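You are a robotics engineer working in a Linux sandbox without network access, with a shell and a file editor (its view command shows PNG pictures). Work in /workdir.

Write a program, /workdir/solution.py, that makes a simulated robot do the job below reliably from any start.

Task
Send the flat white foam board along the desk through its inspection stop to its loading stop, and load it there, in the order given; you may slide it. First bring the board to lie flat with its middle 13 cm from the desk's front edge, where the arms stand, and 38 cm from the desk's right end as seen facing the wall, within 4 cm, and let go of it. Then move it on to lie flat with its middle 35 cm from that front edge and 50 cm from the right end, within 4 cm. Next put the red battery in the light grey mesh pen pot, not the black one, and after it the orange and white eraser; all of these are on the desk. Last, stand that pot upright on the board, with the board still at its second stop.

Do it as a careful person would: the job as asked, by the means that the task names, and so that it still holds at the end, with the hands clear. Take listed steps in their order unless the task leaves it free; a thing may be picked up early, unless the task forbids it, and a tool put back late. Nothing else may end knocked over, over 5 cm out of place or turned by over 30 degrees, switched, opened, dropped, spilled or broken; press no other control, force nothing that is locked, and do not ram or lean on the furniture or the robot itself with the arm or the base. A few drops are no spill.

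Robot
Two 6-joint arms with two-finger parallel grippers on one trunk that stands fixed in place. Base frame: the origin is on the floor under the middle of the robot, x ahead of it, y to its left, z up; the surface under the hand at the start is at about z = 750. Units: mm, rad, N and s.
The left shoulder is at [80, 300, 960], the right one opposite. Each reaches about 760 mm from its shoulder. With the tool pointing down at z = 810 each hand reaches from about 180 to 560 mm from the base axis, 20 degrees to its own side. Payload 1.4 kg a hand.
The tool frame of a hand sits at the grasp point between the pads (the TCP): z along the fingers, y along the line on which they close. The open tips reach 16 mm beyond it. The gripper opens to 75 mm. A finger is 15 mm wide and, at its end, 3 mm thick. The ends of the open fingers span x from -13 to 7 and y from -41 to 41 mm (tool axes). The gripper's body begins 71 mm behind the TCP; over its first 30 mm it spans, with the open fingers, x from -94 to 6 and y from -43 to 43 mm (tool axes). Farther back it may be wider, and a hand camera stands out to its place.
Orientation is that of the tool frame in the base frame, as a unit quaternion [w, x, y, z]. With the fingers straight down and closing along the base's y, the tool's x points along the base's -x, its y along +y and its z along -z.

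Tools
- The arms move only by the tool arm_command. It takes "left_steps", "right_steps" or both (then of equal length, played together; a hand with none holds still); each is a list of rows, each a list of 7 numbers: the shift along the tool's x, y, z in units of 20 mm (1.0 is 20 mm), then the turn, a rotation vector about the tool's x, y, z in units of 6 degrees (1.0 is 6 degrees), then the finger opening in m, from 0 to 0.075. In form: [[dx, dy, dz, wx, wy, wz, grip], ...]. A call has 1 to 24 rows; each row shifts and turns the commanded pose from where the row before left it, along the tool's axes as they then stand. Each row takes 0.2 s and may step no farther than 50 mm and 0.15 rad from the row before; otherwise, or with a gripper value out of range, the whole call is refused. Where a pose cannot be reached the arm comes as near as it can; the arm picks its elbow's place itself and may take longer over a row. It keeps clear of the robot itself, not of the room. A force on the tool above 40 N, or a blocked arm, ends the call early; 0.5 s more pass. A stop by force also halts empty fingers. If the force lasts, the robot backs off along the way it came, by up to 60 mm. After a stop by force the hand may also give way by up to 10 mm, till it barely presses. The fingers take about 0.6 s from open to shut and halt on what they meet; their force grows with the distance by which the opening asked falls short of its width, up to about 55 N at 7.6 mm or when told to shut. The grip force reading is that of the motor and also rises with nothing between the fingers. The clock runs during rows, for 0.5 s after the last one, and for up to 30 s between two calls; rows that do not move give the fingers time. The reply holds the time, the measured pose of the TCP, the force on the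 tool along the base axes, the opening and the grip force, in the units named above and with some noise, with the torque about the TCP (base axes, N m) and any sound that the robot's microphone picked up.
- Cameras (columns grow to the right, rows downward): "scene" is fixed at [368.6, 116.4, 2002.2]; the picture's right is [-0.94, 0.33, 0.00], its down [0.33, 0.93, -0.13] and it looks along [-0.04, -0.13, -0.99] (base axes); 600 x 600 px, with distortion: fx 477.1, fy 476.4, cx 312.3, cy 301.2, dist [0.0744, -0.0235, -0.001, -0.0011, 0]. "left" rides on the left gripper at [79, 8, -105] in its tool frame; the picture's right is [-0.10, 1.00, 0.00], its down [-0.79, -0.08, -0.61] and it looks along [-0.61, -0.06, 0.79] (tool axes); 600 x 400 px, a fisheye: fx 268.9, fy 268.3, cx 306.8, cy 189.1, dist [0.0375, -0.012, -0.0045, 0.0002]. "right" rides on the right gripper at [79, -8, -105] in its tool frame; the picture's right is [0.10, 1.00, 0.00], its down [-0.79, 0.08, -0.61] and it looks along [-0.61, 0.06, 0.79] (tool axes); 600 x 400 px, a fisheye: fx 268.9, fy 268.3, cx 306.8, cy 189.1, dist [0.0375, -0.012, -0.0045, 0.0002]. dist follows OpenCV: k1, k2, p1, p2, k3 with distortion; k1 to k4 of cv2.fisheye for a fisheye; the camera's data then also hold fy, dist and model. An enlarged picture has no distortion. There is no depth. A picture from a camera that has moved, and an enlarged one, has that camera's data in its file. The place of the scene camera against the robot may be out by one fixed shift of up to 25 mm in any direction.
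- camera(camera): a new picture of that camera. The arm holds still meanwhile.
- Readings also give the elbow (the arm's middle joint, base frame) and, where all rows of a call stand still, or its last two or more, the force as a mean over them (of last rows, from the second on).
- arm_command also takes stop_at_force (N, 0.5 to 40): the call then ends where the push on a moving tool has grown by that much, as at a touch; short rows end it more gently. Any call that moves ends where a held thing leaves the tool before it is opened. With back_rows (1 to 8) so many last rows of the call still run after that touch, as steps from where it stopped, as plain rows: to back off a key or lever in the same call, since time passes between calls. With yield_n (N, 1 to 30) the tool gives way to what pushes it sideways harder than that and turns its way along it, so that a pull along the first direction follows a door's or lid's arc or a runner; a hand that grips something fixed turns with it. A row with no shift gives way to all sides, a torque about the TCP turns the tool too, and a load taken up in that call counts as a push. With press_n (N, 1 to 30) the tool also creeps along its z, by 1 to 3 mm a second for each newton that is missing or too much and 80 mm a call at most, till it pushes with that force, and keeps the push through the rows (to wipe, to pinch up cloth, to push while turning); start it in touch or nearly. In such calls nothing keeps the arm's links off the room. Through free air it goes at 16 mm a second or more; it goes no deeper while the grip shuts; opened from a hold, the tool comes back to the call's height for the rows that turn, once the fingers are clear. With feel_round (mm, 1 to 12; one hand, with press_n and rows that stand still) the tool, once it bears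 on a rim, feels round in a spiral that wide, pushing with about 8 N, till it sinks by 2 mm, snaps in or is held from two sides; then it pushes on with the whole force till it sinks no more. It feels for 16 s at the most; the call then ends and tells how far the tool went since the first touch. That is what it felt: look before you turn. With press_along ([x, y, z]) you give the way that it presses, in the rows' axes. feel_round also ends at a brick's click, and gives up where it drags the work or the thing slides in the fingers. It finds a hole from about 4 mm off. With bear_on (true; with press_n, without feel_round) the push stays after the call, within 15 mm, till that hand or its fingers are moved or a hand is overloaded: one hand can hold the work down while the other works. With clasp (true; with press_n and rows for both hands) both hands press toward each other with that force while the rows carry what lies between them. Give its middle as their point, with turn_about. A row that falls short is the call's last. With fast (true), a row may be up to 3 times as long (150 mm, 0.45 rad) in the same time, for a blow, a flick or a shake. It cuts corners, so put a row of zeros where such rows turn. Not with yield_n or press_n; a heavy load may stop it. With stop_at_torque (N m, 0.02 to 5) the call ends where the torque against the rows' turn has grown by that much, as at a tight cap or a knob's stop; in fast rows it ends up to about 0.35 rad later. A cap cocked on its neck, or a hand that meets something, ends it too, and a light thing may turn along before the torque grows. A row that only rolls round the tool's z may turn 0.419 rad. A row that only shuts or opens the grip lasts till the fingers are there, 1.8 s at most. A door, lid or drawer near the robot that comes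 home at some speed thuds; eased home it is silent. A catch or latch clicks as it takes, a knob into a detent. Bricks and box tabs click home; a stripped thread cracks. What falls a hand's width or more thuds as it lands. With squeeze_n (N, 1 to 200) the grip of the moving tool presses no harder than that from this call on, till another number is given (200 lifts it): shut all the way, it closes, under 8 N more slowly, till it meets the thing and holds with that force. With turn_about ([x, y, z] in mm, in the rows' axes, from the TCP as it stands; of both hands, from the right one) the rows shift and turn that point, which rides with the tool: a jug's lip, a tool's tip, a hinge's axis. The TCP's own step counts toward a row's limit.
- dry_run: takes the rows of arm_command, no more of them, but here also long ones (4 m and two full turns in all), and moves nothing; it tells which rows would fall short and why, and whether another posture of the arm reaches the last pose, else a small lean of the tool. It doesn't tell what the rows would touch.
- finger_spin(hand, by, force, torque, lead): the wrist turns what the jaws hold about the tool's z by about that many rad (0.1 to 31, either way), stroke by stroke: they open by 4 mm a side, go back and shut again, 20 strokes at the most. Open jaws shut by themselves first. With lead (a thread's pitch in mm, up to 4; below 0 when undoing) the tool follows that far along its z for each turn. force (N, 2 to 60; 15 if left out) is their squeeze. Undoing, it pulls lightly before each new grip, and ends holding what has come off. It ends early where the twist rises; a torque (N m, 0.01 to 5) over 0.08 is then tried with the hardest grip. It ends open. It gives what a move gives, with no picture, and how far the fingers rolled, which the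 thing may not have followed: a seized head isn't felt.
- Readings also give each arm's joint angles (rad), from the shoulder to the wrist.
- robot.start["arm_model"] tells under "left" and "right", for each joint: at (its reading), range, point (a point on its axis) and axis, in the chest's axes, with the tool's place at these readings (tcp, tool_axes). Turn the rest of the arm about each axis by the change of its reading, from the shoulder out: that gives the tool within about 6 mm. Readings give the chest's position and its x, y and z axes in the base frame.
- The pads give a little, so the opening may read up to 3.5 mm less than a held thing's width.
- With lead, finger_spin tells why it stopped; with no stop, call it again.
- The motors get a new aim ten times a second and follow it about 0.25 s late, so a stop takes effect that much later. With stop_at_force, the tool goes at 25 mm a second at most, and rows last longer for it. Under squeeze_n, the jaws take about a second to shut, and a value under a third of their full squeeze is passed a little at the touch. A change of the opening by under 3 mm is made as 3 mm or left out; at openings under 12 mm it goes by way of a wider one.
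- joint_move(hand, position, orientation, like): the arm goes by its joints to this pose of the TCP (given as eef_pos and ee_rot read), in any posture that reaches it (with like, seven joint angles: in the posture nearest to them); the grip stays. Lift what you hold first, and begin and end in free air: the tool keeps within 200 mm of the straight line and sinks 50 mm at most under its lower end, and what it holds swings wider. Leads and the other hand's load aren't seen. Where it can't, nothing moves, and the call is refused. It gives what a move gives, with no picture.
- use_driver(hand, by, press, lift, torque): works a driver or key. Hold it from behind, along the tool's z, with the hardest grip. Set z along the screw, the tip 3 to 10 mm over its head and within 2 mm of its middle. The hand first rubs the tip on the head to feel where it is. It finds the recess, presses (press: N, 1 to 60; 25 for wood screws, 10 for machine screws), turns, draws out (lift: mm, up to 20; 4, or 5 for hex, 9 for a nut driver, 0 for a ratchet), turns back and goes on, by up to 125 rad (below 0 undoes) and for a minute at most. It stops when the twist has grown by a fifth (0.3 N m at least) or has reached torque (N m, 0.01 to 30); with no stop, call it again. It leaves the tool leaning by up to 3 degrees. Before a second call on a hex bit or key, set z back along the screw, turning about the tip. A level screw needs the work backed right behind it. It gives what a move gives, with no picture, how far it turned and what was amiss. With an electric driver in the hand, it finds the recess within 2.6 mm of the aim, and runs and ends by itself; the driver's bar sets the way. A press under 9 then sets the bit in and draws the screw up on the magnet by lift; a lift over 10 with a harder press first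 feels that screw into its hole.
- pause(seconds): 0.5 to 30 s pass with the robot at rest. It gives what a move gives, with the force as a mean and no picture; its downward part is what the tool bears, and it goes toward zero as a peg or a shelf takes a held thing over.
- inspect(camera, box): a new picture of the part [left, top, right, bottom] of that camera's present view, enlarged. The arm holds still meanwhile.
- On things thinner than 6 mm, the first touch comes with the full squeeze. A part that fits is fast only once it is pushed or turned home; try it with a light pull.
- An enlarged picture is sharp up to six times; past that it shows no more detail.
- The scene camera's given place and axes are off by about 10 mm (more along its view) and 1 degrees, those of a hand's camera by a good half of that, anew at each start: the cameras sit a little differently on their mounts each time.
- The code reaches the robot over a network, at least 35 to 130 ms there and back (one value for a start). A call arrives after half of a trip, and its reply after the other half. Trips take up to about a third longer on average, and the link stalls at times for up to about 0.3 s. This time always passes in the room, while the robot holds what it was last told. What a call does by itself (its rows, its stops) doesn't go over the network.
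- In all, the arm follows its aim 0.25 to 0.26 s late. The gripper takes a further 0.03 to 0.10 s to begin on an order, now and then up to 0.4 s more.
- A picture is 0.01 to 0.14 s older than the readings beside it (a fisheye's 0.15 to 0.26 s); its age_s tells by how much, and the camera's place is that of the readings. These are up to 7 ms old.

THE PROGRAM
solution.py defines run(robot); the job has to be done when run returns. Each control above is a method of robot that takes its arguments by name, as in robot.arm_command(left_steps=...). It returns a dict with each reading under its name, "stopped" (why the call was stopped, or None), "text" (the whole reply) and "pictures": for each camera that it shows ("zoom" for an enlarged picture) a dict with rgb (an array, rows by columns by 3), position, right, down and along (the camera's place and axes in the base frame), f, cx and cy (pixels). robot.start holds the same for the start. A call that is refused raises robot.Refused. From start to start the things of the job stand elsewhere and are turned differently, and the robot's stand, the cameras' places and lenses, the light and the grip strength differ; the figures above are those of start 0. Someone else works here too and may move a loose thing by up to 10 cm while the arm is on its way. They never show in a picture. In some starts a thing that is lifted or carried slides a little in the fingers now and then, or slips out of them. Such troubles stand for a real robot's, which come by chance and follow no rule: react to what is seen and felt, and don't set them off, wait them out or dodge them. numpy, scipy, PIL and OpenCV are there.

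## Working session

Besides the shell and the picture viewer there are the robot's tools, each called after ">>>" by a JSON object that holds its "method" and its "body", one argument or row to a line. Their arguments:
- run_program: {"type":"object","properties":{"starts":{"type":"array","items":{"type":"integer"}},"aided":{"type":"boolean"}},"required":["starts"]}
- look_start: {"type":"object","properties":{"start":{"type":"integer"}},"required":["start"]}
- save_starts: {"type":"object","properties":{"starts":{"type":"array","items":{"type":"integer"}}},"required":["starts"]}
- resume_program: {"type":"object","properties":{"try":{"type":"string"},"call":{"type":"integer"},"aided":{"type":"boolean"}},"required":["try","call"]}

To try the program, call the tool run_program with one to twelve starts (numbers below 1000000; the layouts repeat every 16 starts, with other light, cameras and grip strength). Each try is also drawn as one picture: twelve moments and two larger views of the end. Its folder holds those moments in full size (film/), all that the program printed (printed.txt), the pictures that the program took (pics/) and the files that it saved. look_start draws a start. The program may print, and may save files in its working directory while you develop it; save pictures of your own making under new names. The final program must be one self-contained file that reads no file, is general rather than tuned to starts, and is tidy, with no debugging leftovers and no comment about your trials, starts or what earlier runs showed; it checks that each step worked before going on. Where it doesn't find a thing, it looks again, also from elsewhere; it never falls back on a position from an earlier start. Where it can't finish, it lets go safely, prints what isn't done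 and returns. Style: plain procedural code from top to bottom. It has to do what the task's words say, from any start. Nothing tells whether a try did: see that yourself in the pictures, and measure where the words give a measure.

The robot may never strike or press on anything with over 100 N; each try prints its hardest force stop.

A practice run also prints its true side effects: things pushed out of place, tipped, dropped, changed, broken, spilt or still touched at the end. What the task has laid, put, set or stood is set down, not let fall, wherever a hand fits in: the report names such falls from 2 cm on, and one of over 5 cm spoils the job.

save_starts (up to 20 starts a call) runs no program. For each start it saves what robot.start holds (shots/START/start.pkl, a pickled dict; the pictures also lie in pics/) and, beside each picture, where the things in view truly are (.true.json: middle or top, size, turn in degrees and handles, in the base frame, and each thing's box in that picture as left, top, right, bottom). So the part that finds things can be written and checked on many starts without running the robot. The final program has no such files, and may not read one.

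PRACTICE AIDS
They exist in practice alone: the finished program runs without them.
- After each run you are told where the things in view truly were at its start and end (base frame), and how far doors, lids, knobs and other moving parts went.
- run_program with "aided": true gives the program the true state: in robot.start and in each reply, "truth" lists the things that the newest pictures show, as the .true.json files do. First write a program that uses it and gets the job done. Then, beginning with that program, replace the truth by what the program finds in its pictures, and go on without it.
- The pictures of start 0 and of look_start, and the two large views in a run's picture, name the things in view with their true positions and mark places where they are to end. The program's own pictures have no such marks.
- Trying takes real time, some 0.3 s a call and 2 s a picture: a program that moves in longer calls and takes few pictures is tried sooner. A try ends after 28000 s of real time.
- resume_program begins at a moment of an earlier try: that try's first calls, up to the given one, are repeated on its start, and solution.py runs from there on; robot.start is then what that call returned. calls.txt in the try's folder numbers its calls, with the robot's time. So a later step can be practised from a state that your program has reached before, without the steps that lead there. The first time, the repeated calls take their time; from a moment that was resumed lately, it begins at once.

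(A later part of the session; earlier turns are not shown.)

View /tmp/m0.png

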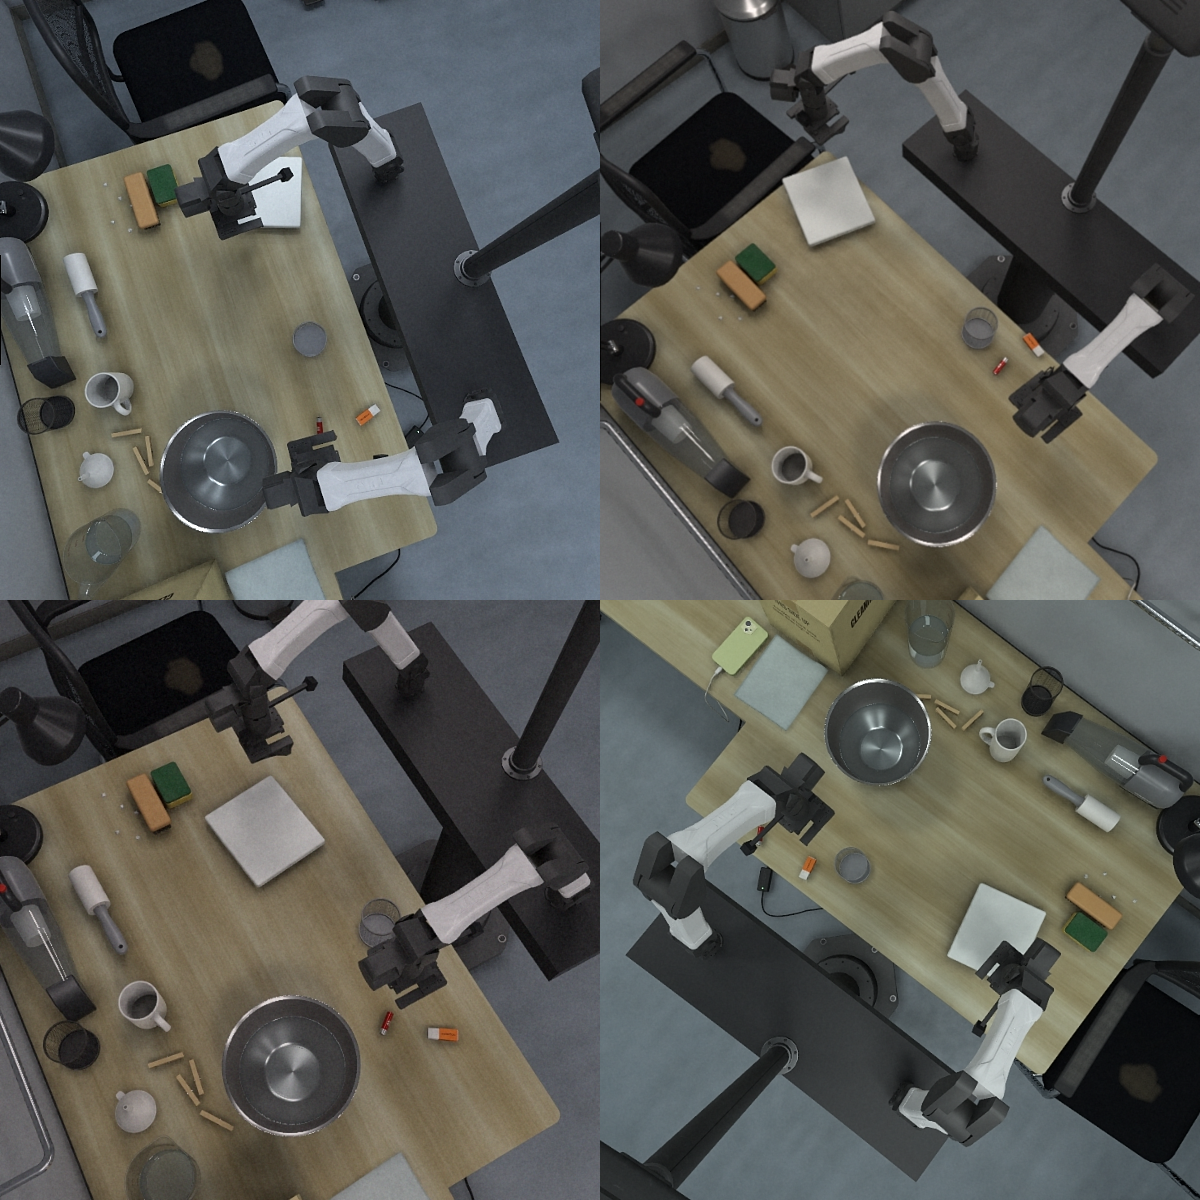

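View /tmp/m1.png

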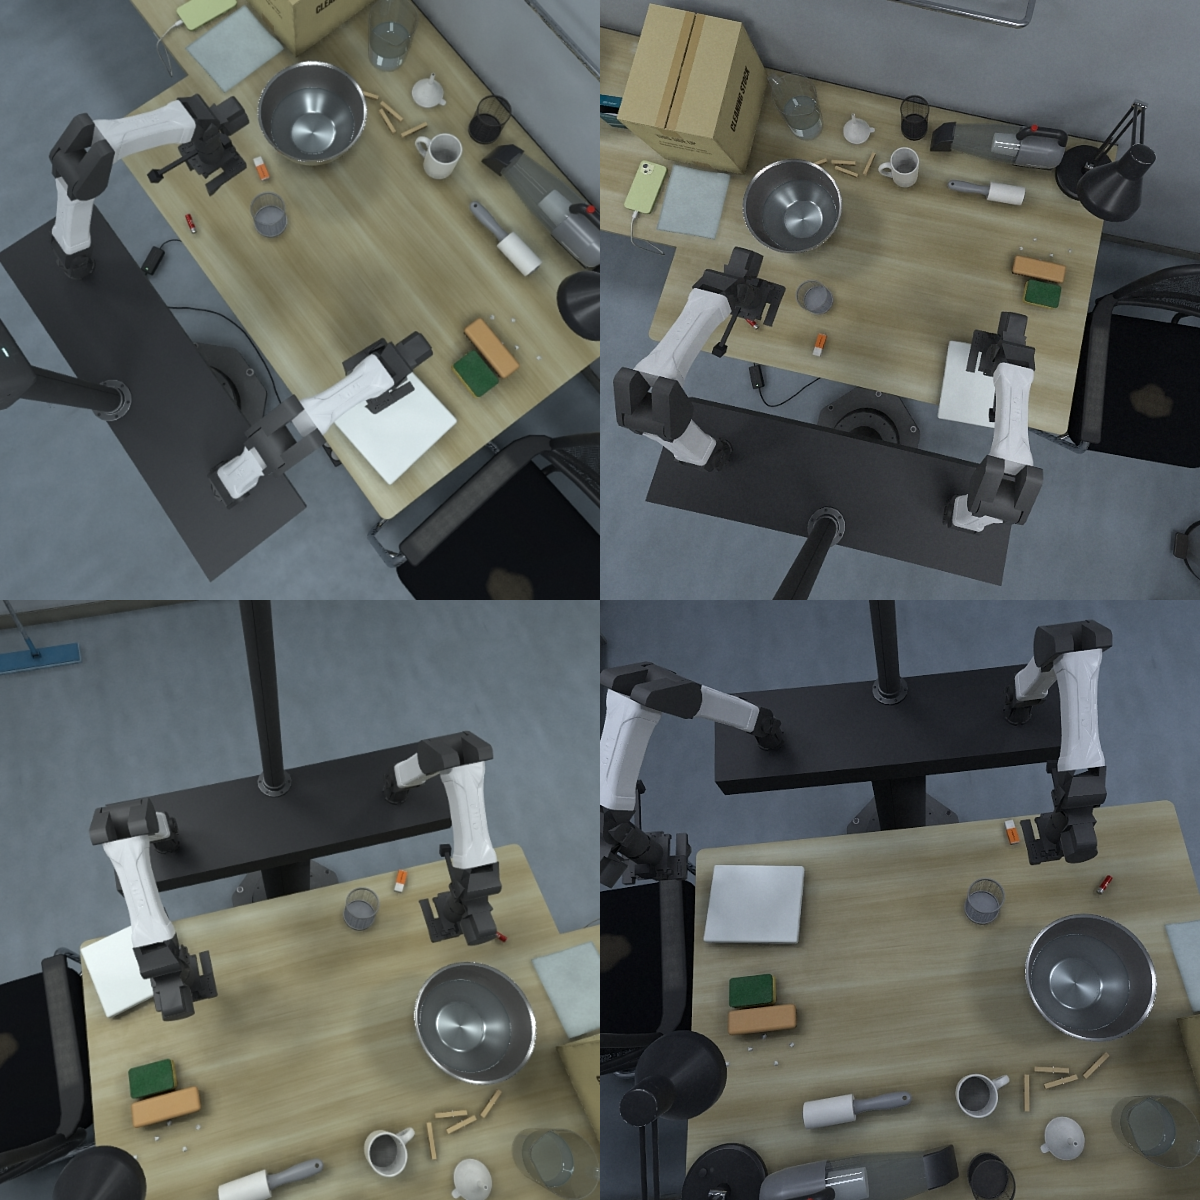

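View /tmp/m2.png

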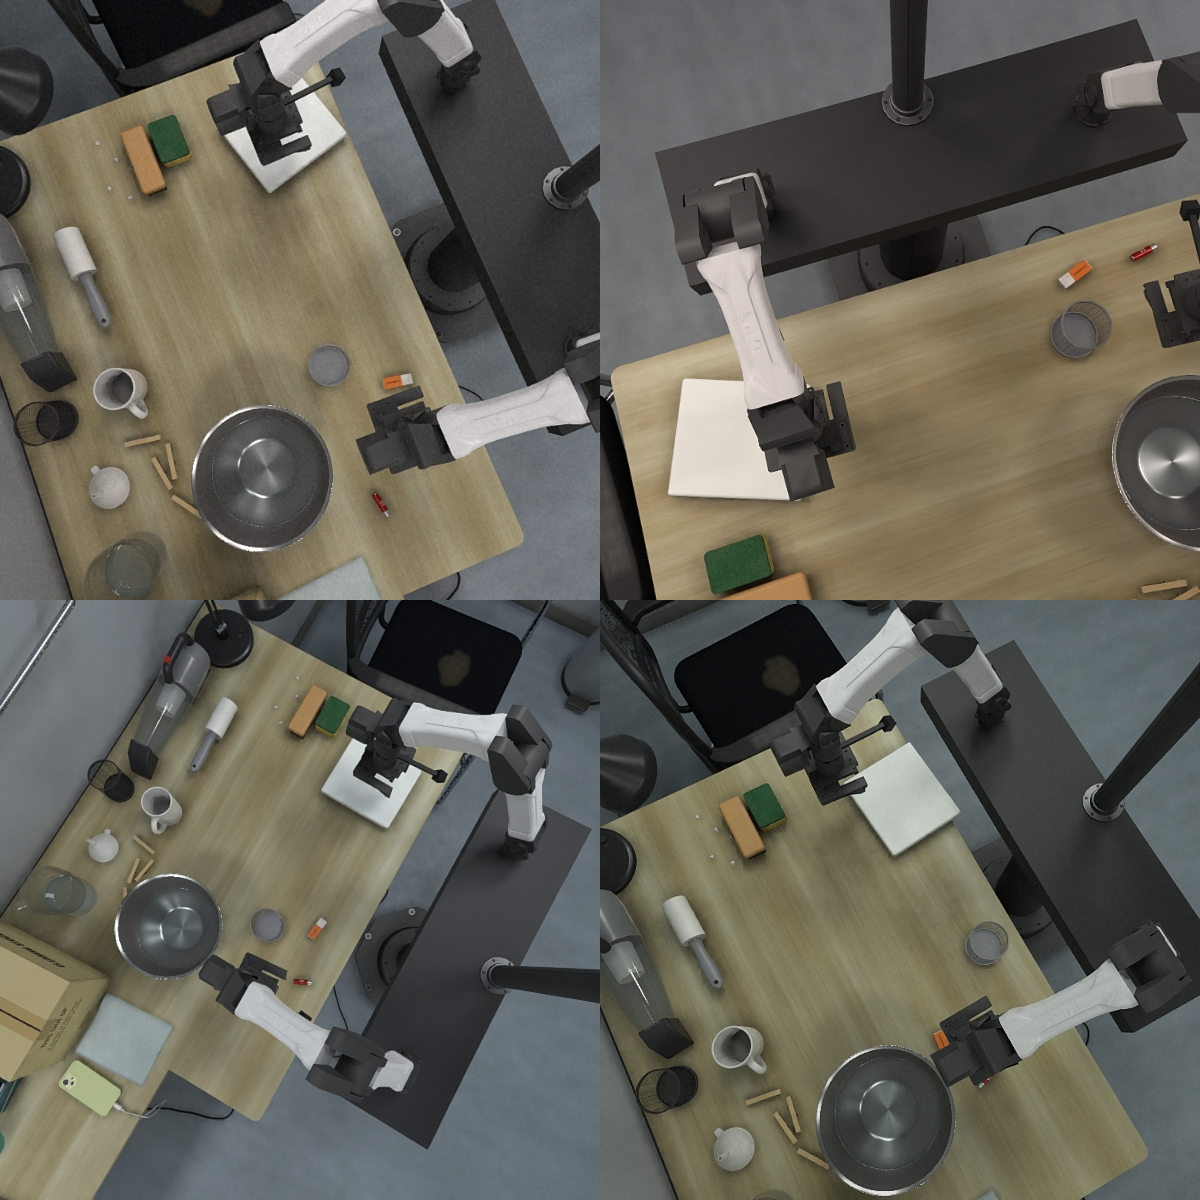

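View /tmp/m3.png

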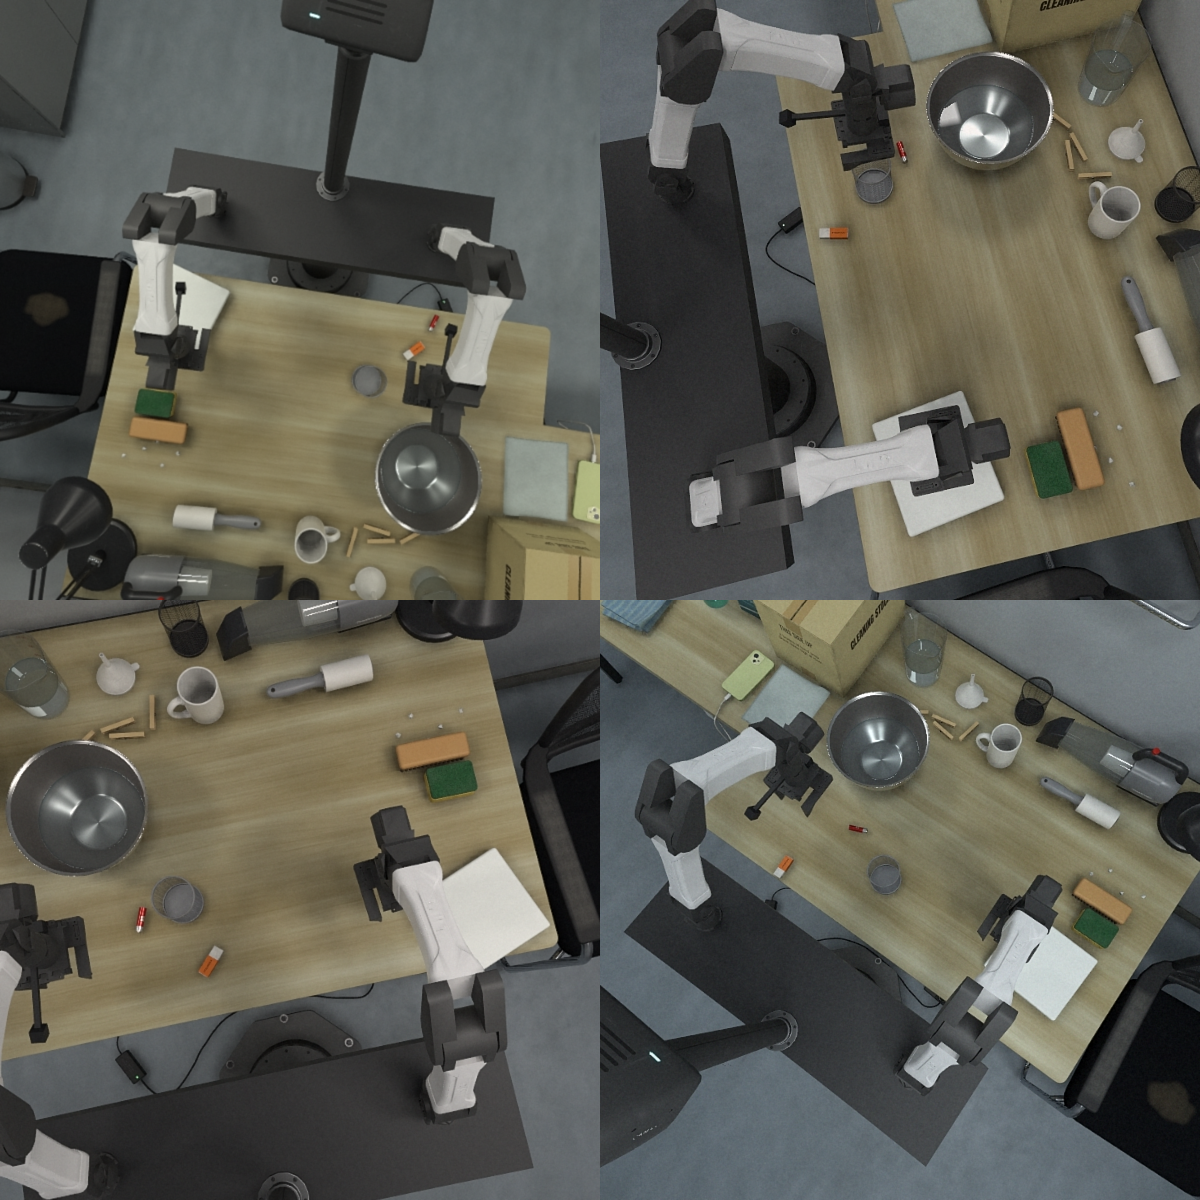

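>>> {"method": "look_start", "body": {
  "start": 2
}}

```text
t: 0.0
left_eef_pos: [398.0, 299.1, 885.7]
left_ee_rot: [0.003, 0.005, 1.0, 0.003]
left_wrist_force: [0.0, -0.7, -0.1]
left_torque: [0.01, -0.01, 0.0]
left_opening: 75.1
left_finger_force: 0.0
left_joint angles: [0.007, 0.464, 0.0, 1.627, 1.045, 1.576, -0.003]
left_elbow: [198.0, 299.0, 1195.9]
right_eef_pos: [398.8, -301.2, 884.8]
right_ee_rot: [0.003, 0.0, 1.0, 0.003]
right_wrist_force: [-0.2, -0.2, -0.8]
right_torque: [0.01, -0.02, 0.04]
right_opening: 75.1
right_finger_force: 0.1
right_joint angles: [-0.005, 0.466, 0.0, 1.627, 1.04, 1.566, -0.005]
right_elbow: [199.0, -300.9, 1196.0]
chest position: [-0.0, 0.1, 960.0]
chest axes: [[1.0, 0.0, 0.0], [0.0, 1.0, 0.0], [0.0, 0.0, 1.0]]
pictures: runs/002_start2/pics/000_scene.png, runs/002_start2/pics/000_right.png, runs/002_start2/pics/000_left.png
```

View /workdir/runs/002_start2/pics/000_scene.png

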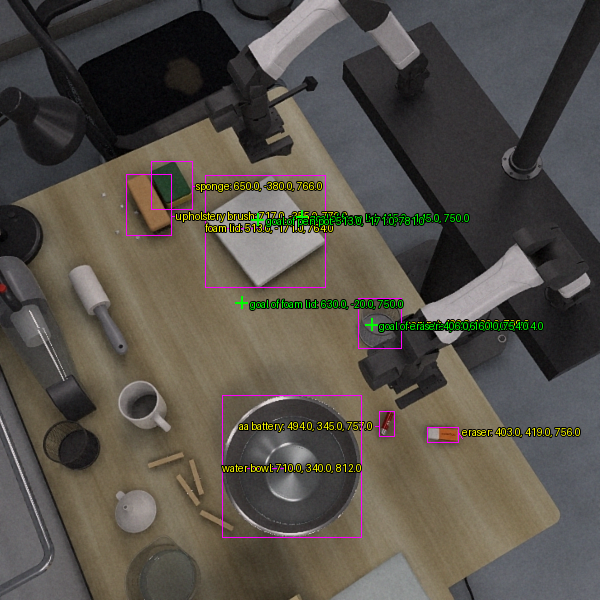

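```bash
cd /workdir; python3 -c "
import cv2,numpy as np
ims=[cv2.imread(f'/workdir/shots/{s}/pics/000_{c}.png') for s in (0,4,11) for c in ('left','right')]
cv2.imwrite('/tmp/h.png',np.vstack([np.hstack(ims[i:i+2]) for i in (0,2,4)]))
"
```

```text
(no output)
```

View /tmp/h.png

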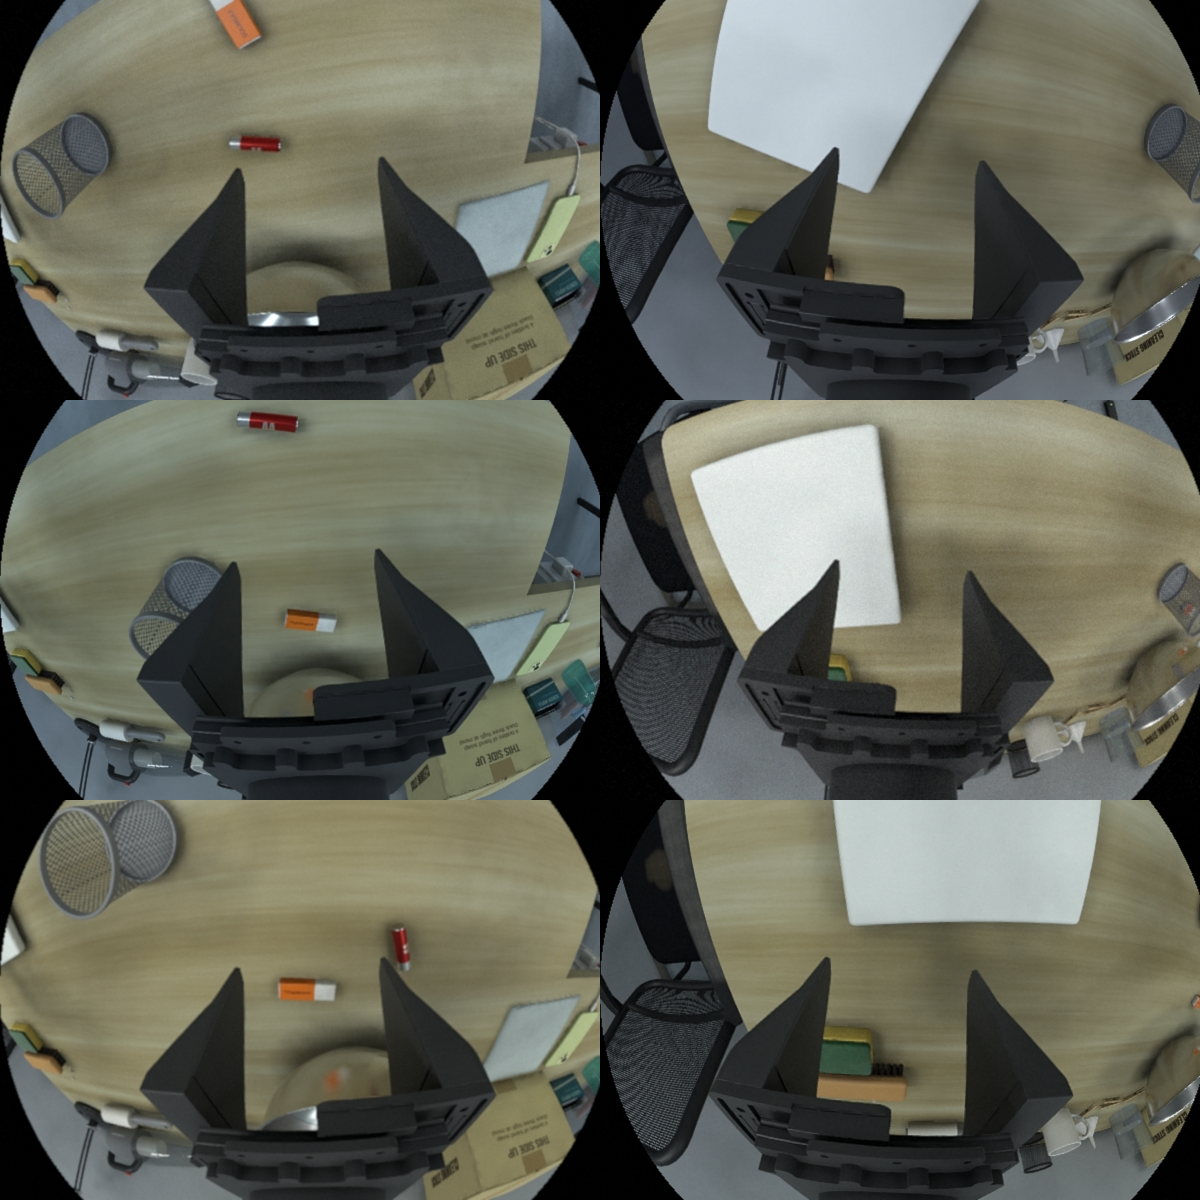

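```bash
mkdir -p /workdir/dev && cd /workdir/dev && cat > base0.py <<'EOF'
import time, pickle
import numpy as np, cv2
from scipy.spatial.transform import Rotation as Rot

def rot_of(q):
    return Rot.from_quat([q[1], q[2], q[3], q[0]]).as_matrix()
def quat_of(R):
    q = Rot.from_matrix(R).as_quat()
    return [float(q[3]), float(q[0]), float(q[1]), float(q[2])]
def tool_rot(yaw, pitch, roll=0):
    return Rot.from_euler('ZYX', [yaw, -pitch, roll], degrees=True).as_matrix() @ np.diag([-1., 1, -1])
class S: pass
def pose(h):
    return np.array(S.last[h + '_eef_pos'], float), rot_of(S.last[h + '_ee_rot'])
def rows_to(p0, R0, p1, R1, grip, step=40, turn=0.12):
    rv = Rot.from_matrix(R0.T @ R1).as_rotvec()
    n = int(max(1, np.ceil(np.linalg.norm(p1 - p0) / step), np.ceil(np.linalg.norm(rv) / turn)))
    rows = []
    for i in range(n):
        R = R0 @ Rot.from_rotvec(rv * i / n).as_matrix()
        rows.append([*(R.T @ (p1 - p0) / n / 20), *(rv / n / np.radians(6)), grip / 1000])
    return [[float(v) for v in r] for r in rows]
def show(h, tag=''):
    r = S.last
    p, R = pose(h)
    e = Rot.from_matrix(R @ np.diag([-1., 1, -1])).as_euler('ZYX', degrees=True) * [1, -1, 1]
    print(f"{tag} t={r['t']} {h} p={p} ypr={e.round(1)} F={r[h+'_wrist_force']} T={r[h+'_torque']} o={r[h+'_opening']} g={r[h+'_finger_force']} st={r['stopped']}")
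def move(h, p1, R1, grip, step=40, **kw):
    p0, R0 = pose(h)
    rows = rows_to(p0, R0, np.array(p1, float), R1, grip, step)
    for i in range(0, len(rows), 24):
        S.last = S.robot.arm_command(**{h + '_steps': rows[i:i + 24]}, **kw)
        if S.last['stopped']: break
    return S.last
def project(pic, P):
    d = np.atleast_2d(P) - pic['position']
    x, y, z = d @ pic['right'], d @ pic['down'], d @ pic['along']
    return np.c_[pic['cx'] + pic['f'] * x / z, pic['cy'] + pic['f'] * y / z]
def save(name, pic):
    cv2.imwrite(name + '.png', pic['rgb'][..., ::-1])
    pickle.dump({k: v for k, v in pic.items()}, open(name + '.pkl', 'wb'))
EOF
cat > e1.py <<'EOF'
def run(robot):
    S.robot = robot; S.last = robot.start
    print([a for a in dir(robot) if not a.startswith('_')])
    print(robot.start.keys())
    show('right')
    t = time.time()
    r = move('right', [400, -300, 980], tool_rot(0, 0), 75); show('right', 'up'); print(time.time() - t, r.keys(), list(r['pictures'].keys()), type(r['pictures']))
    print(r['text'])
    for i in range(3):
        S.last = robot.arm_command(right_steps=[[0, 0, 0, 0, 0, 0, .075]]); show('right', 'zero')
    for i in range(2):
        move('right', [400, -300, 980], tool_rot(0, 0), 75); show('right', 'again')
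    sc = robot.start['pictures']['scene']
    for name, R, g in [('side75', tool_rot(30, 90, 0) @ Rot.from_euler('z', 90, degrees=True).as_matrix(), 75), ('front75', tool_rot(30, 90), 75), ('front14', tool_rot(30, 90), 14)]:
        t = time.time()
        move('right', [600, 0, 1100], R, g); show('right', name)
        move('right', [600, 0, 1100], R, g); show('right', name)
        print('move', time.time() - t)
        p, Rr = pose('right')
        u, v = project(sc, p - Rr[:, 2] * 80)[0]
        t = time.time()
        r = robot.inspect(camera='scene', box=[int(u - 90), int(v - 90), int(u + 90), int(v + 90)])
        print('inspect', time.time() - t, {k: (v if k != 'rgb' else v.shape) for k, v in r['pictures']['zoom'].items()}, r.keys())
        z = dict(r['pictures']['zoom']); z['p'] = p; z['R'] = Rr
        save('x_' + name, z)
        t = time.time()
        r = robot.camera(camera='right'); print('camera', time.time() - t, r['t'])
EOF
cat base0.py e1.py > ../solution.py
```

```text
(no output)
```

>>> {"method": "run_program", "body": {
  "starts": [8],
  "aided": true
}}

```text
start 8: the program crashed; ended at 10 s after 10 calls; force stops 0; side effects: none; picture: runs/003_start8/film.png
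truly, at the start (base frame, mm): foam lid middle [417.0, -363.0, 764.0], turned -164.0 degrees; desk front strip top [415.0, 25.0, 750.0], turned -90.0 degrees; wide desk top top [720.0, -20.0, 750.0], turned -90.0 degrees; aa battery middle [523.0, 445.0, 757.0], turned -78.0 degrees; pen pot top [517.0, 148.0, 754.0], turned -167.0 degrees; eraser middle [395.0, 231.0, 756.0], turned 169.0 degrees; pen pot middle [517.0, 148.0, 799.0], turned -167.0 degrees; sponge middle [650.0, -430.0, 766.0]; water bowl middle [710.0, 290.0, 812.0], turned -90.0 degrees; upholstery brush middle [717.0, -405.0, 770.0], turned -90.0 degrees; white dry wipe middle [690.0, 614.0, 752.0], its own corners [[585.0, 689.0, 751.0], [587.0, 689.0, 752.0], [786.0, 699.0, 751.0], [782.0, 700.0, 751.0]], 52% lying open
truly, at the end (base frame, mm): foam lid middle [417.0, -363.0, 764.0], turned -164.0 degrees; desk front strip top [415.0, 25.0, 750.0], turned -90.0 degrees; wide desk top top [720.0, -20.0, 750.0], turned -90.0 degrees; aa battery middle [523.0, 445.0, 757.0], turned -78.0 degrees; pen pot top [517.0, 148.0, 754.0], turned -167.0 degrees; eraser middle [395.0, 231.0, 756.0], turned 169.0 degrees; pen pot middle [517.0, 148.0, 799.0], turned -167.0 degrees; water bowl middle [710.0, 290.0, 812.0], turned -90.0 degrees; mug middle [910.0, 50.0, 797.0], turned 110.0 degrees; white dry wipe middle [690.0, 614.0, 752.0], its own corners [[585.0, 689.0, 751.0], [587.0, 689.0, 752.0], [786.0, 699.0, 751.0], [782.0, 700.0, 751.0]], 52% lying open
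ft_ee_rot: [0.001, -0.001, 1.0, 0.004]
left_wrist_force: [0.3, 0.5, -0.3]
left_torque: [0.03, -0.03, -0.02]
left_opening: 74.9
left_finger_force: 0.1
left_joint angles: [-0.007, 0.468, 0.0, 1.628, 1.045, 1.58, -0.003]
left_elbow: [199.0, 301.0, 1195.9]
right_eef_pos: [398.4, -301.6, 977.2]
right_ee_rot: [-0.003, -0.001, 1.0, -0.001]
right_wrist_force: [-4.9, 0.0, -2.0]
right_torque: [-0.05, -0.07, 0.01]
right_opening: 74.9
right_finger_force: 0.1
right_joint angles: [-0.003, 0.438, 0.0, 1.3, 1.408, 1.573, -0.005]
right_elbow: [191.9, -299.9, 1199.2]
right joints allow a turn about the tool's z of: [2.094, -2.094]
chest position: [-0.1, -0.0, 959.9]
chest axes: [[1.0, 0.0, 0.0], [0.0, 1.0, 0.0], [0.0, 0.0, 1.0]]
zero t=1.9 right p=[ 398.4 -301.6  977.3] ypr=[ 0.1 -0.3 -0.1] F=[-1.1, -0.5, -1.7] T=[0.0, -0.06, 0.03] o=74.9 g=0.1 st=None
zero t=2.7 right p=[ 398.4 -301.6  977.3] ypr=[ 0.1 -0.3 -0.1] F=[-2.6, 0.1, -2.3] T=[-0.02, -0.05, -0.02] o=74.9 g=0.0 st=None
zero t=3.4 right p=[ 398.5 -301.6  977.3] ypr=[ 0.1 -0.2 -0.1] F=[-1.5, -0.9, -2.2] T=[-0.04, -0.05, 0.04] o=74.9 g=0.1 st=None
again t=4.2 right p=[ 400.5 -300.2  983.6] ypr=[ 0.2  0.3 -0.1] F=[-7.8, -0.3, -3.8] T=[0.01, -0.05, 0.02] o=74.9 g=0.0 st=None
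again t=4.9 right p=[ 401.8 -299.3  982.6] ypr=[-0.1  0.5 -0.1] F=[4.5, -1.1, 3.0] T=[-0.03, 0.09, 0.1] o=74.9 g=0.1 st=None
side75 t=8.8 right p=[ 599.8   -3.  1092.7] ypr=[-60.2  -0.3  88.8] F=[-8.9, -4.5, -0.4] T=[-0.12, 0.08, 0.06] o=74.9 g=0.0 st=None
side75 t=9.6 right p=[ 6.006e+02 -1.100e+00  1.101e+03] ypr=[-60.2  -0.2  90.1] F=[-8.8, -3.9, -0.9] T=[0.0, -0.02, 0.01] o=74.9 g=0.0 st=None
move 4.523351192474365
inspect 0.9225788116455078 {'position': array([ 564.1,  167.8, 1989.5]), 'right': array([-0.9277,  0.3733,  0.    ]), 'down': array([ 0.3704,  0.9203, -0.1259]), 'along': array([-0.047 , -0.1168, -0.992 ]), 'f': 1937.1, 'cx': 400.4, 'cy': 496.7, 'age_s': 0.029, 'rgb': (600, 600, 3)} dict_keys(['stopped', 'text', '3.34 times; it has an f, cx and cy of its own', 'truth', 'pictures'])
Traceback (most recent call last):
  File "solution.py", line 68, in run
    r = robot.camera(camera='right'); print('camera', time.time() - t, r['t'])
                                                                       ~^^^^^
KeyError: 't'
```

```bash
cd /workdir; ls -R runs/003_start8 | head -60; head -30 runs/003_start8/printed.txt; cat runs/003_start8/calls.txt | cut -c1-200
```

```text
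runs/003_start8:
calls.txt
film
film.png
pics
printed.txt
solution.py
x_side75.pkl
x_side75.png

runs/003_start8/film:
00_0s.png
01_0s.png
02_0s.png
03_9s.png
04_9s.png
05_9s.png
06_9s.png
07_9s.png
08_9s.png
09_10s.png
10_10s.png
11_10s.png

runs/003_start8/pics:
000_left.json
000_left.png
000_right.json
000_right.png
000_scene.json
000_scene.png
010_zoom.json
010_zoom.png
011_right.json
011_right.png
['Refused', 'start']
dict_keys(['stopped', 'text', 't', 'left_eef_pos', 'left_ee_rot', 'left_wrist_force', 'left_torque', 'left_opening', 'left_finger_force', 'left_joint angles', 'left_elbow', 'right_eef_pos', 'right_ee_rot', 'right_wrist_force', 'right_torque', 'right_opening', 'right_finger_force', 'right_joint angles', 'right_elbow', 'chest position', 'chest axes', 'truth', 'pictures', 'arm_model'])
 t=0.0 right p=[ 397.3 -302.6  883.5] ypr=[ 0.1  0.2 -0.2] F=[0.5, 0.0, 0.7] T=[-0.02, -0.01, 0.02] o=74.9 g=0.1 st=None
up t=1.2 right p=[ 398.4 -301.6  977.2] ypr=[ 0.1 -0.3 -0.1] F=[-4.9, 0.0, -2.0] T=[-0.05, -0.07, 0.01] o=74.9 g=0.1 st=None
1.131983995437622 dict_keys(['stopped', 'text', 't', 'left_eef_pos', 'left_ee_rot', 'left_wrist_force', 'left_torque', 'left_opening', 'left_finger_force', 'left_joint angles', 'left_elbow', 'right_eef_pos', 'right_ee_rot', 'right_wrist_force', 'right_torque', 'right_opening', 'right_finger_force', 'right_joint angles', 'right_elbow', "right joints allow a turn about the tool's z of", 'chest position', 'chest axes', 'truth', 'pictures']) [] <class 'dict'>
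t: 1.2
left_eef_pos: [397.4, 304.0, 884.9]
left_ee_rot: [0.001, -0.001, 1.0, 0.004]
left_wrist_force: [0.3, 0.5, -0.3]
left_torque: [0.03, -0.03, -0.02]
left_opening: 74.9
left_finger_force: 0.1
left_joint angles: [-0.007, 0.468, 0.0, 1.628, 1.045, 1.58, -0.003]
left_elbow: [199.0, 301.0, 1195.9]
right_eef_pos: [398.4, -301.6, 977.2]
right_ee_rot: [-0.003, -0.001, 1.0, -0.001]
right_wrist_force: [-4.9, 0.0, -2.0]
right_torque: [-0.05, -0.07, 0.01]
right_opening: 74.9
right_finger_force: 0.1
right_joint angles: [-0.003, 0.438, 0.0, 1.3, 1.408, 1.573, -0.005]
right_elbow: [191.9, -299.9, 1199.2]
right joints allow a turn about the tool's z of: [2.094, -2.094]
chest position: [-0.1, -0.0, 959.9]
chest axes: [[1.0, 0.0, 0.0], [0.0, 1.0, 0.0], [0.0, 0.0, 1.0]]
zero t=1.9 right p=[ 398.4 -301.6  977.3] ypr=[ 0.1 -0.3 -0.1] F=[-1.1, -0.5, -1.7] T=[0.0, -0.06, 0.03] o=74.9 g=0.1 st=None
zero t=2.7 right p=[ 398.4 -301.6  977.3] ypr=[ 0.1 -0.3 -0.1] F=[-2.6, 0.1, -2.3] T=[-0.02, -0.05, -0.02] o=74.9 g=0.0 st=None
zero t=3.4 right p=[ 398.5 -301.6  977.3] ypr=[ 0.1 -0.2 -0.1] F=[-1.5, -0.9, -2.2] T=[-0.04, -0.05, 0.04] o=74.9 g=0.1 st=None
again t=4.2 right p=[ 400.5 -300.2  983.6] ypr=[ 0.2  0.3 -0.1] F=[-7.8, -0.3, -3.8] T=[0.01, -0.05, 0.02] o=74.9 g=0.0 st=None
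again t=4.9 right p=[ 401.8 -299.3  982.6] ypr=[-0.1  0.5 -0.1] F=[4.5, -1.1, 3.0] T=[-0.03, 0.09, 0.1] o=74.9 g=0.1 st=None
1 1.2 s arm_command
2 1.9 s arm_command
3 2.7 s arm_command
4 3.4 s arm_command
5 4.2 s arm_command
6 4.9 s arm_command
7 8.8 s arm_command
8 9.6 s arm_command
9 9.6 s inspect
10 9.7 s camera
```

```bash
cd /workdir/dev && cat > e1.py <<'EOF'
def run(robot):
    S.robot = robot; S.last = robot.start
    r = move('right', [400, -300, 980], tool_rot(0, 0), 75); show('right', 'up')
    sc = robot.start['pictures']['scene']
    Z = lambda a: Rot.from_euler('z', a, degrees=True).as_matrix()
    for name, R, g in [('side75', tool_rot(30, 90, 0) @ Z(90), 75), ('front75', tool_rot(30, 90), 75), ('front14', tool_rot(30, 90), 14), ('front0', tool_rot(30, 90), 0), ('sidem14', tool_rot(30, 90, 0) @ Z(-90), 14)]:
        move('right', [600, 0, 1100], R, g); show('right', name)
        move('right', [600, 0, 1100], R, g); show('right', name)
        p, Rr = pose('right')
        u, v = project(sc, p - Rr[:, 2] * 80)[0]
        r = robot.inspect(camera='scene', box=[int(u - 100), int(v - 100), int(u + 100), int(v + 100)])
        z = dict(r['pictures']['zoom']); z['p'] = p; z['R'] = Rr
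        save('x_' + name, z)
        t = time.time()
        r = robot.camera(camera='right'); print('camera', time.time() - t, r.keys())
        save('h_' + name, r['pictures']['right'])
EOF
cat base0.py e1.py > ../solution.py
```

```text
(no output)
```

>>> {"method": "run_program", "body": {
  "starts": [8]
}}

```text
start 8: the program ran to its end; ended at 19 s after 21 calls; force stops 0; side effects: none; picture: runs/004_start8/film.png
truly, at the start (base frame, mm): foam lid middle [417.0, -363.0, 764.0], turned -164.0 degrees; desk front strip top [415.0, 25.0, 750.0], turned -90.0 degrees; wide desk top top [720.0, -20.0, 750.0], turned -90.0 degrees; aa battery middle [523.0, 445.0, 757.0], turned -78.0 degrees; pen pot top [517.0, 148.0, 754.0], turned -167.0 degrees; eraser middle [395.0, 231.0, 756.0], turned 169.0 degrees; pen pot middle [517.0, 148.0, 799.0], turned -167.0 degrees; sponge middle [650.0, -430.0, 766.0]; water bowl middle [710.0, 290.0, 812.0], turned -90.0 degrees; upholstery brush middle [717.0, -405.0, 770.0], turned -90.0 degrees; white dry wipe middle [690.0, 614.0, 752.0], its own corners [[585.0, 689.0, 751.0], [587.0, 689.0, 752.0], [786.0, 699.0, 751.0], [782.0, 700.0, 751.0]], 52% lying open
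truly, at the end (base frame, mm): foam lid middle [417.0, -363.0, 764.0], turned -164.0 degrees; desk front strip top [415.0, 25.0, 750.0], turned -90.0 degrees; wide desk top top [720.0, -20.0, 750.0], turned -90.0 degrees; aa battery middle [523.0, 445.0, 757.0], turned -78.0 degrees; pen pot top [517.0, 148.0, 754.0], turned -167.0 degrees; eraser middle [395.0, 231.0, 756.0], turned 169.0 degrees; pen pot middle [517.0, 148.0, 799.0], turned -167.0 degrees; water bowl middle [710.0, 290.0, 812.0], turned -90.0 degrees; mug middle [910.0, 50.0, 797.0], turned 110.0 degrees; white dry wipe middle [690.0, 614.0, 752.0], its own corners [[585.0, 689.0, 751.0], [587.0, 689.0, 752.0], [786.0, 699.0, 751.0], [782.0, 700.0, 751.0]], 52% lying open
truly, parts that move: peg leg turns from 0 (shut) to 11 (open) degrees: -0 at the start, -0 to -0 on the way, -0 at the end
up t=1.2 right p=[ 398.9 -301.4  976.3] ypr=[ 0.1 -0.3 -0.2] F=[-5.3, -0.2, -2.4] T=[-0.03, -0.08, 0.04] o=74.9 g=0.1 st=None
side75 t=5.1 right p=[ 599.6   -1.5 1107.1] ypr=[-60.2   0.3  89.8] F=[-3.1, -1.6, 2.4] T=[-0.09, 0.06, 0.0] o=74.9 g=0.1 st=None
side75 t=6.0 right p=[6.0110e+02 1.0000e+00 1.1027e+03] ypr=[-60.   -0.1  90.4] F=[-6.3, -3.2, 0.2] T=[-0.12, 0.07, 0.04] o=74.9 g=0.1 st=None
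camera 1.283135175704956 dict_keys(['stopped', 'text', 'taken', 'pictures'])
front75 t=9.5 right p=[6.0250e+02 9.0000e-01 1.0841e+03] ypr=[-8.3 88.8 38.1] F=[1.0, 0.6, -0.6] T=[0.06, 0.0, 0.07] o=74.9 g=0.0 st=None
front75 t=10.2 right p=[6.0010e+02 4.0000e-01 1.0997e+03] ypr=[-165.    89.8 -165. ] F=[-3.4, -2.2, -2.9] T=[0.06, -0.06, 0.02] o=74.9 g=0.1 st=None
camera 1.2047057151794434 dict_keys(['stopped', 'text', 'taken', 'pictures'])
front14 t=11.6 right p=[6.0000e+02 5.0000e-01 1.1004e+03] ypr=[-179.    89.7 -150.9] F=[0.0, -0.2, -2.3] T=[0.08, -0.01, 0.02] o=13.6 g=0.0 st=None
front14 t=12.4 right p=[6.0000e+02 5.0000e-01 1.0998e+03] ypr=[ 150.    89.9 -120. ] F=[-0.6, -0.7, -2.4] T=[0.06, -0.05, 0.01] o=13.6 g=0.0 st=None
camera 1.313385009765625 dict_keys(['stopped', 'text', 'taken', 'pictures'])
front0 t=13.3 right p=[ 6.0010e+02 -1.0000e-01  1.1007e+03] ypr=[105.   89.9 -75. ] F=[0.7, 0.2, -2.4] T=[0.03, -0.06, 0.01] o=0.0 g=43.3 st=None
front0 t=14.0 right p=[ 6.0000e+02 -2.0000e-01  1.1017e+03] ypr=[105.   89.9 -75. ] F=[1.8, 1.7, -1.1] T=[0.02, -0.05, -0.02] o=0.0 g=42.9 st=None
camera 1.2693486213684082 dict_keys(['stopped', 'text', 'taken', 'pictures'])
sidem14 t=17.7 right p=[ 599.    -3.2 1118.4] ypr=[120.1   0.3 -91.6] F=[0.5, -0.4, -1.2] T=[0.11, 0.01, -0.03] o=14.0 g=0.1 st=None
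sidem14 t=18.5 right p=[6.0040e+02 2.0000e-01 1.1003e+03] ypr=[ 1.202e+02  1.000e-01 -9.000e+01] F=[-1.0, -0.9, 1.5] T=[0.0, 0.07, 0.08] o=14.0 g=0.0 st=None
camera 1.2526013851165771 dict_keys(['stopped', 'text', 'taken', 'pictures'])
```

```bash
cd /workdir/runs/004_start8; python3 -c "
import cv2,numpy as np,pickle
ims=[]
for n in ['side75','front75','front14','sidem14']:
    z=pickle.load(open(f'x_{n}.pkl','rb')); im=z['rgb'][...,::-1].astype(np.float32)
    p,R=z['p'],z['R']
    ax=R[:,0] if n.startswith('side') else R[:,1]
    # rectified on tool plane, 2.5px/mm
    a,b=np.meshgrid(np.arange(600)/2.5-(160 if n.startswith('side') else 120),np.arange(600)/2.5-190)
    P=p+a[...,None]*ax+b[...,None]*R[:,2]
    d=P-z['position']
    u=z['cx']+z['f']*(d@z['right'])/(d@z['along']); v=z['cy']+z['f']*(d@z['down'])/(d@z['along'])
    o=cv2.remap(im,u.astype('f4'),v.astype('f4'),1)
    o=(255*(o/255)**.6).astype('u1')
    ims.append(o)
    print(n,(z['position']-p)@R)
cv2.imwrite('/tmp/a.png',np.vstack([np.hstack(ims[:2]),np.hstack(ims[2:])]))
"
```

```text
side75 [164.98420595 886.04952842  57.46237881]
front75 [-889.77225483  162.32263475   54.9499479 ]
front14 [-889.92760196  161.20329844   53.72662134]
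sidem14 [-164.20330033 -889.03645734   52.30242518]
```

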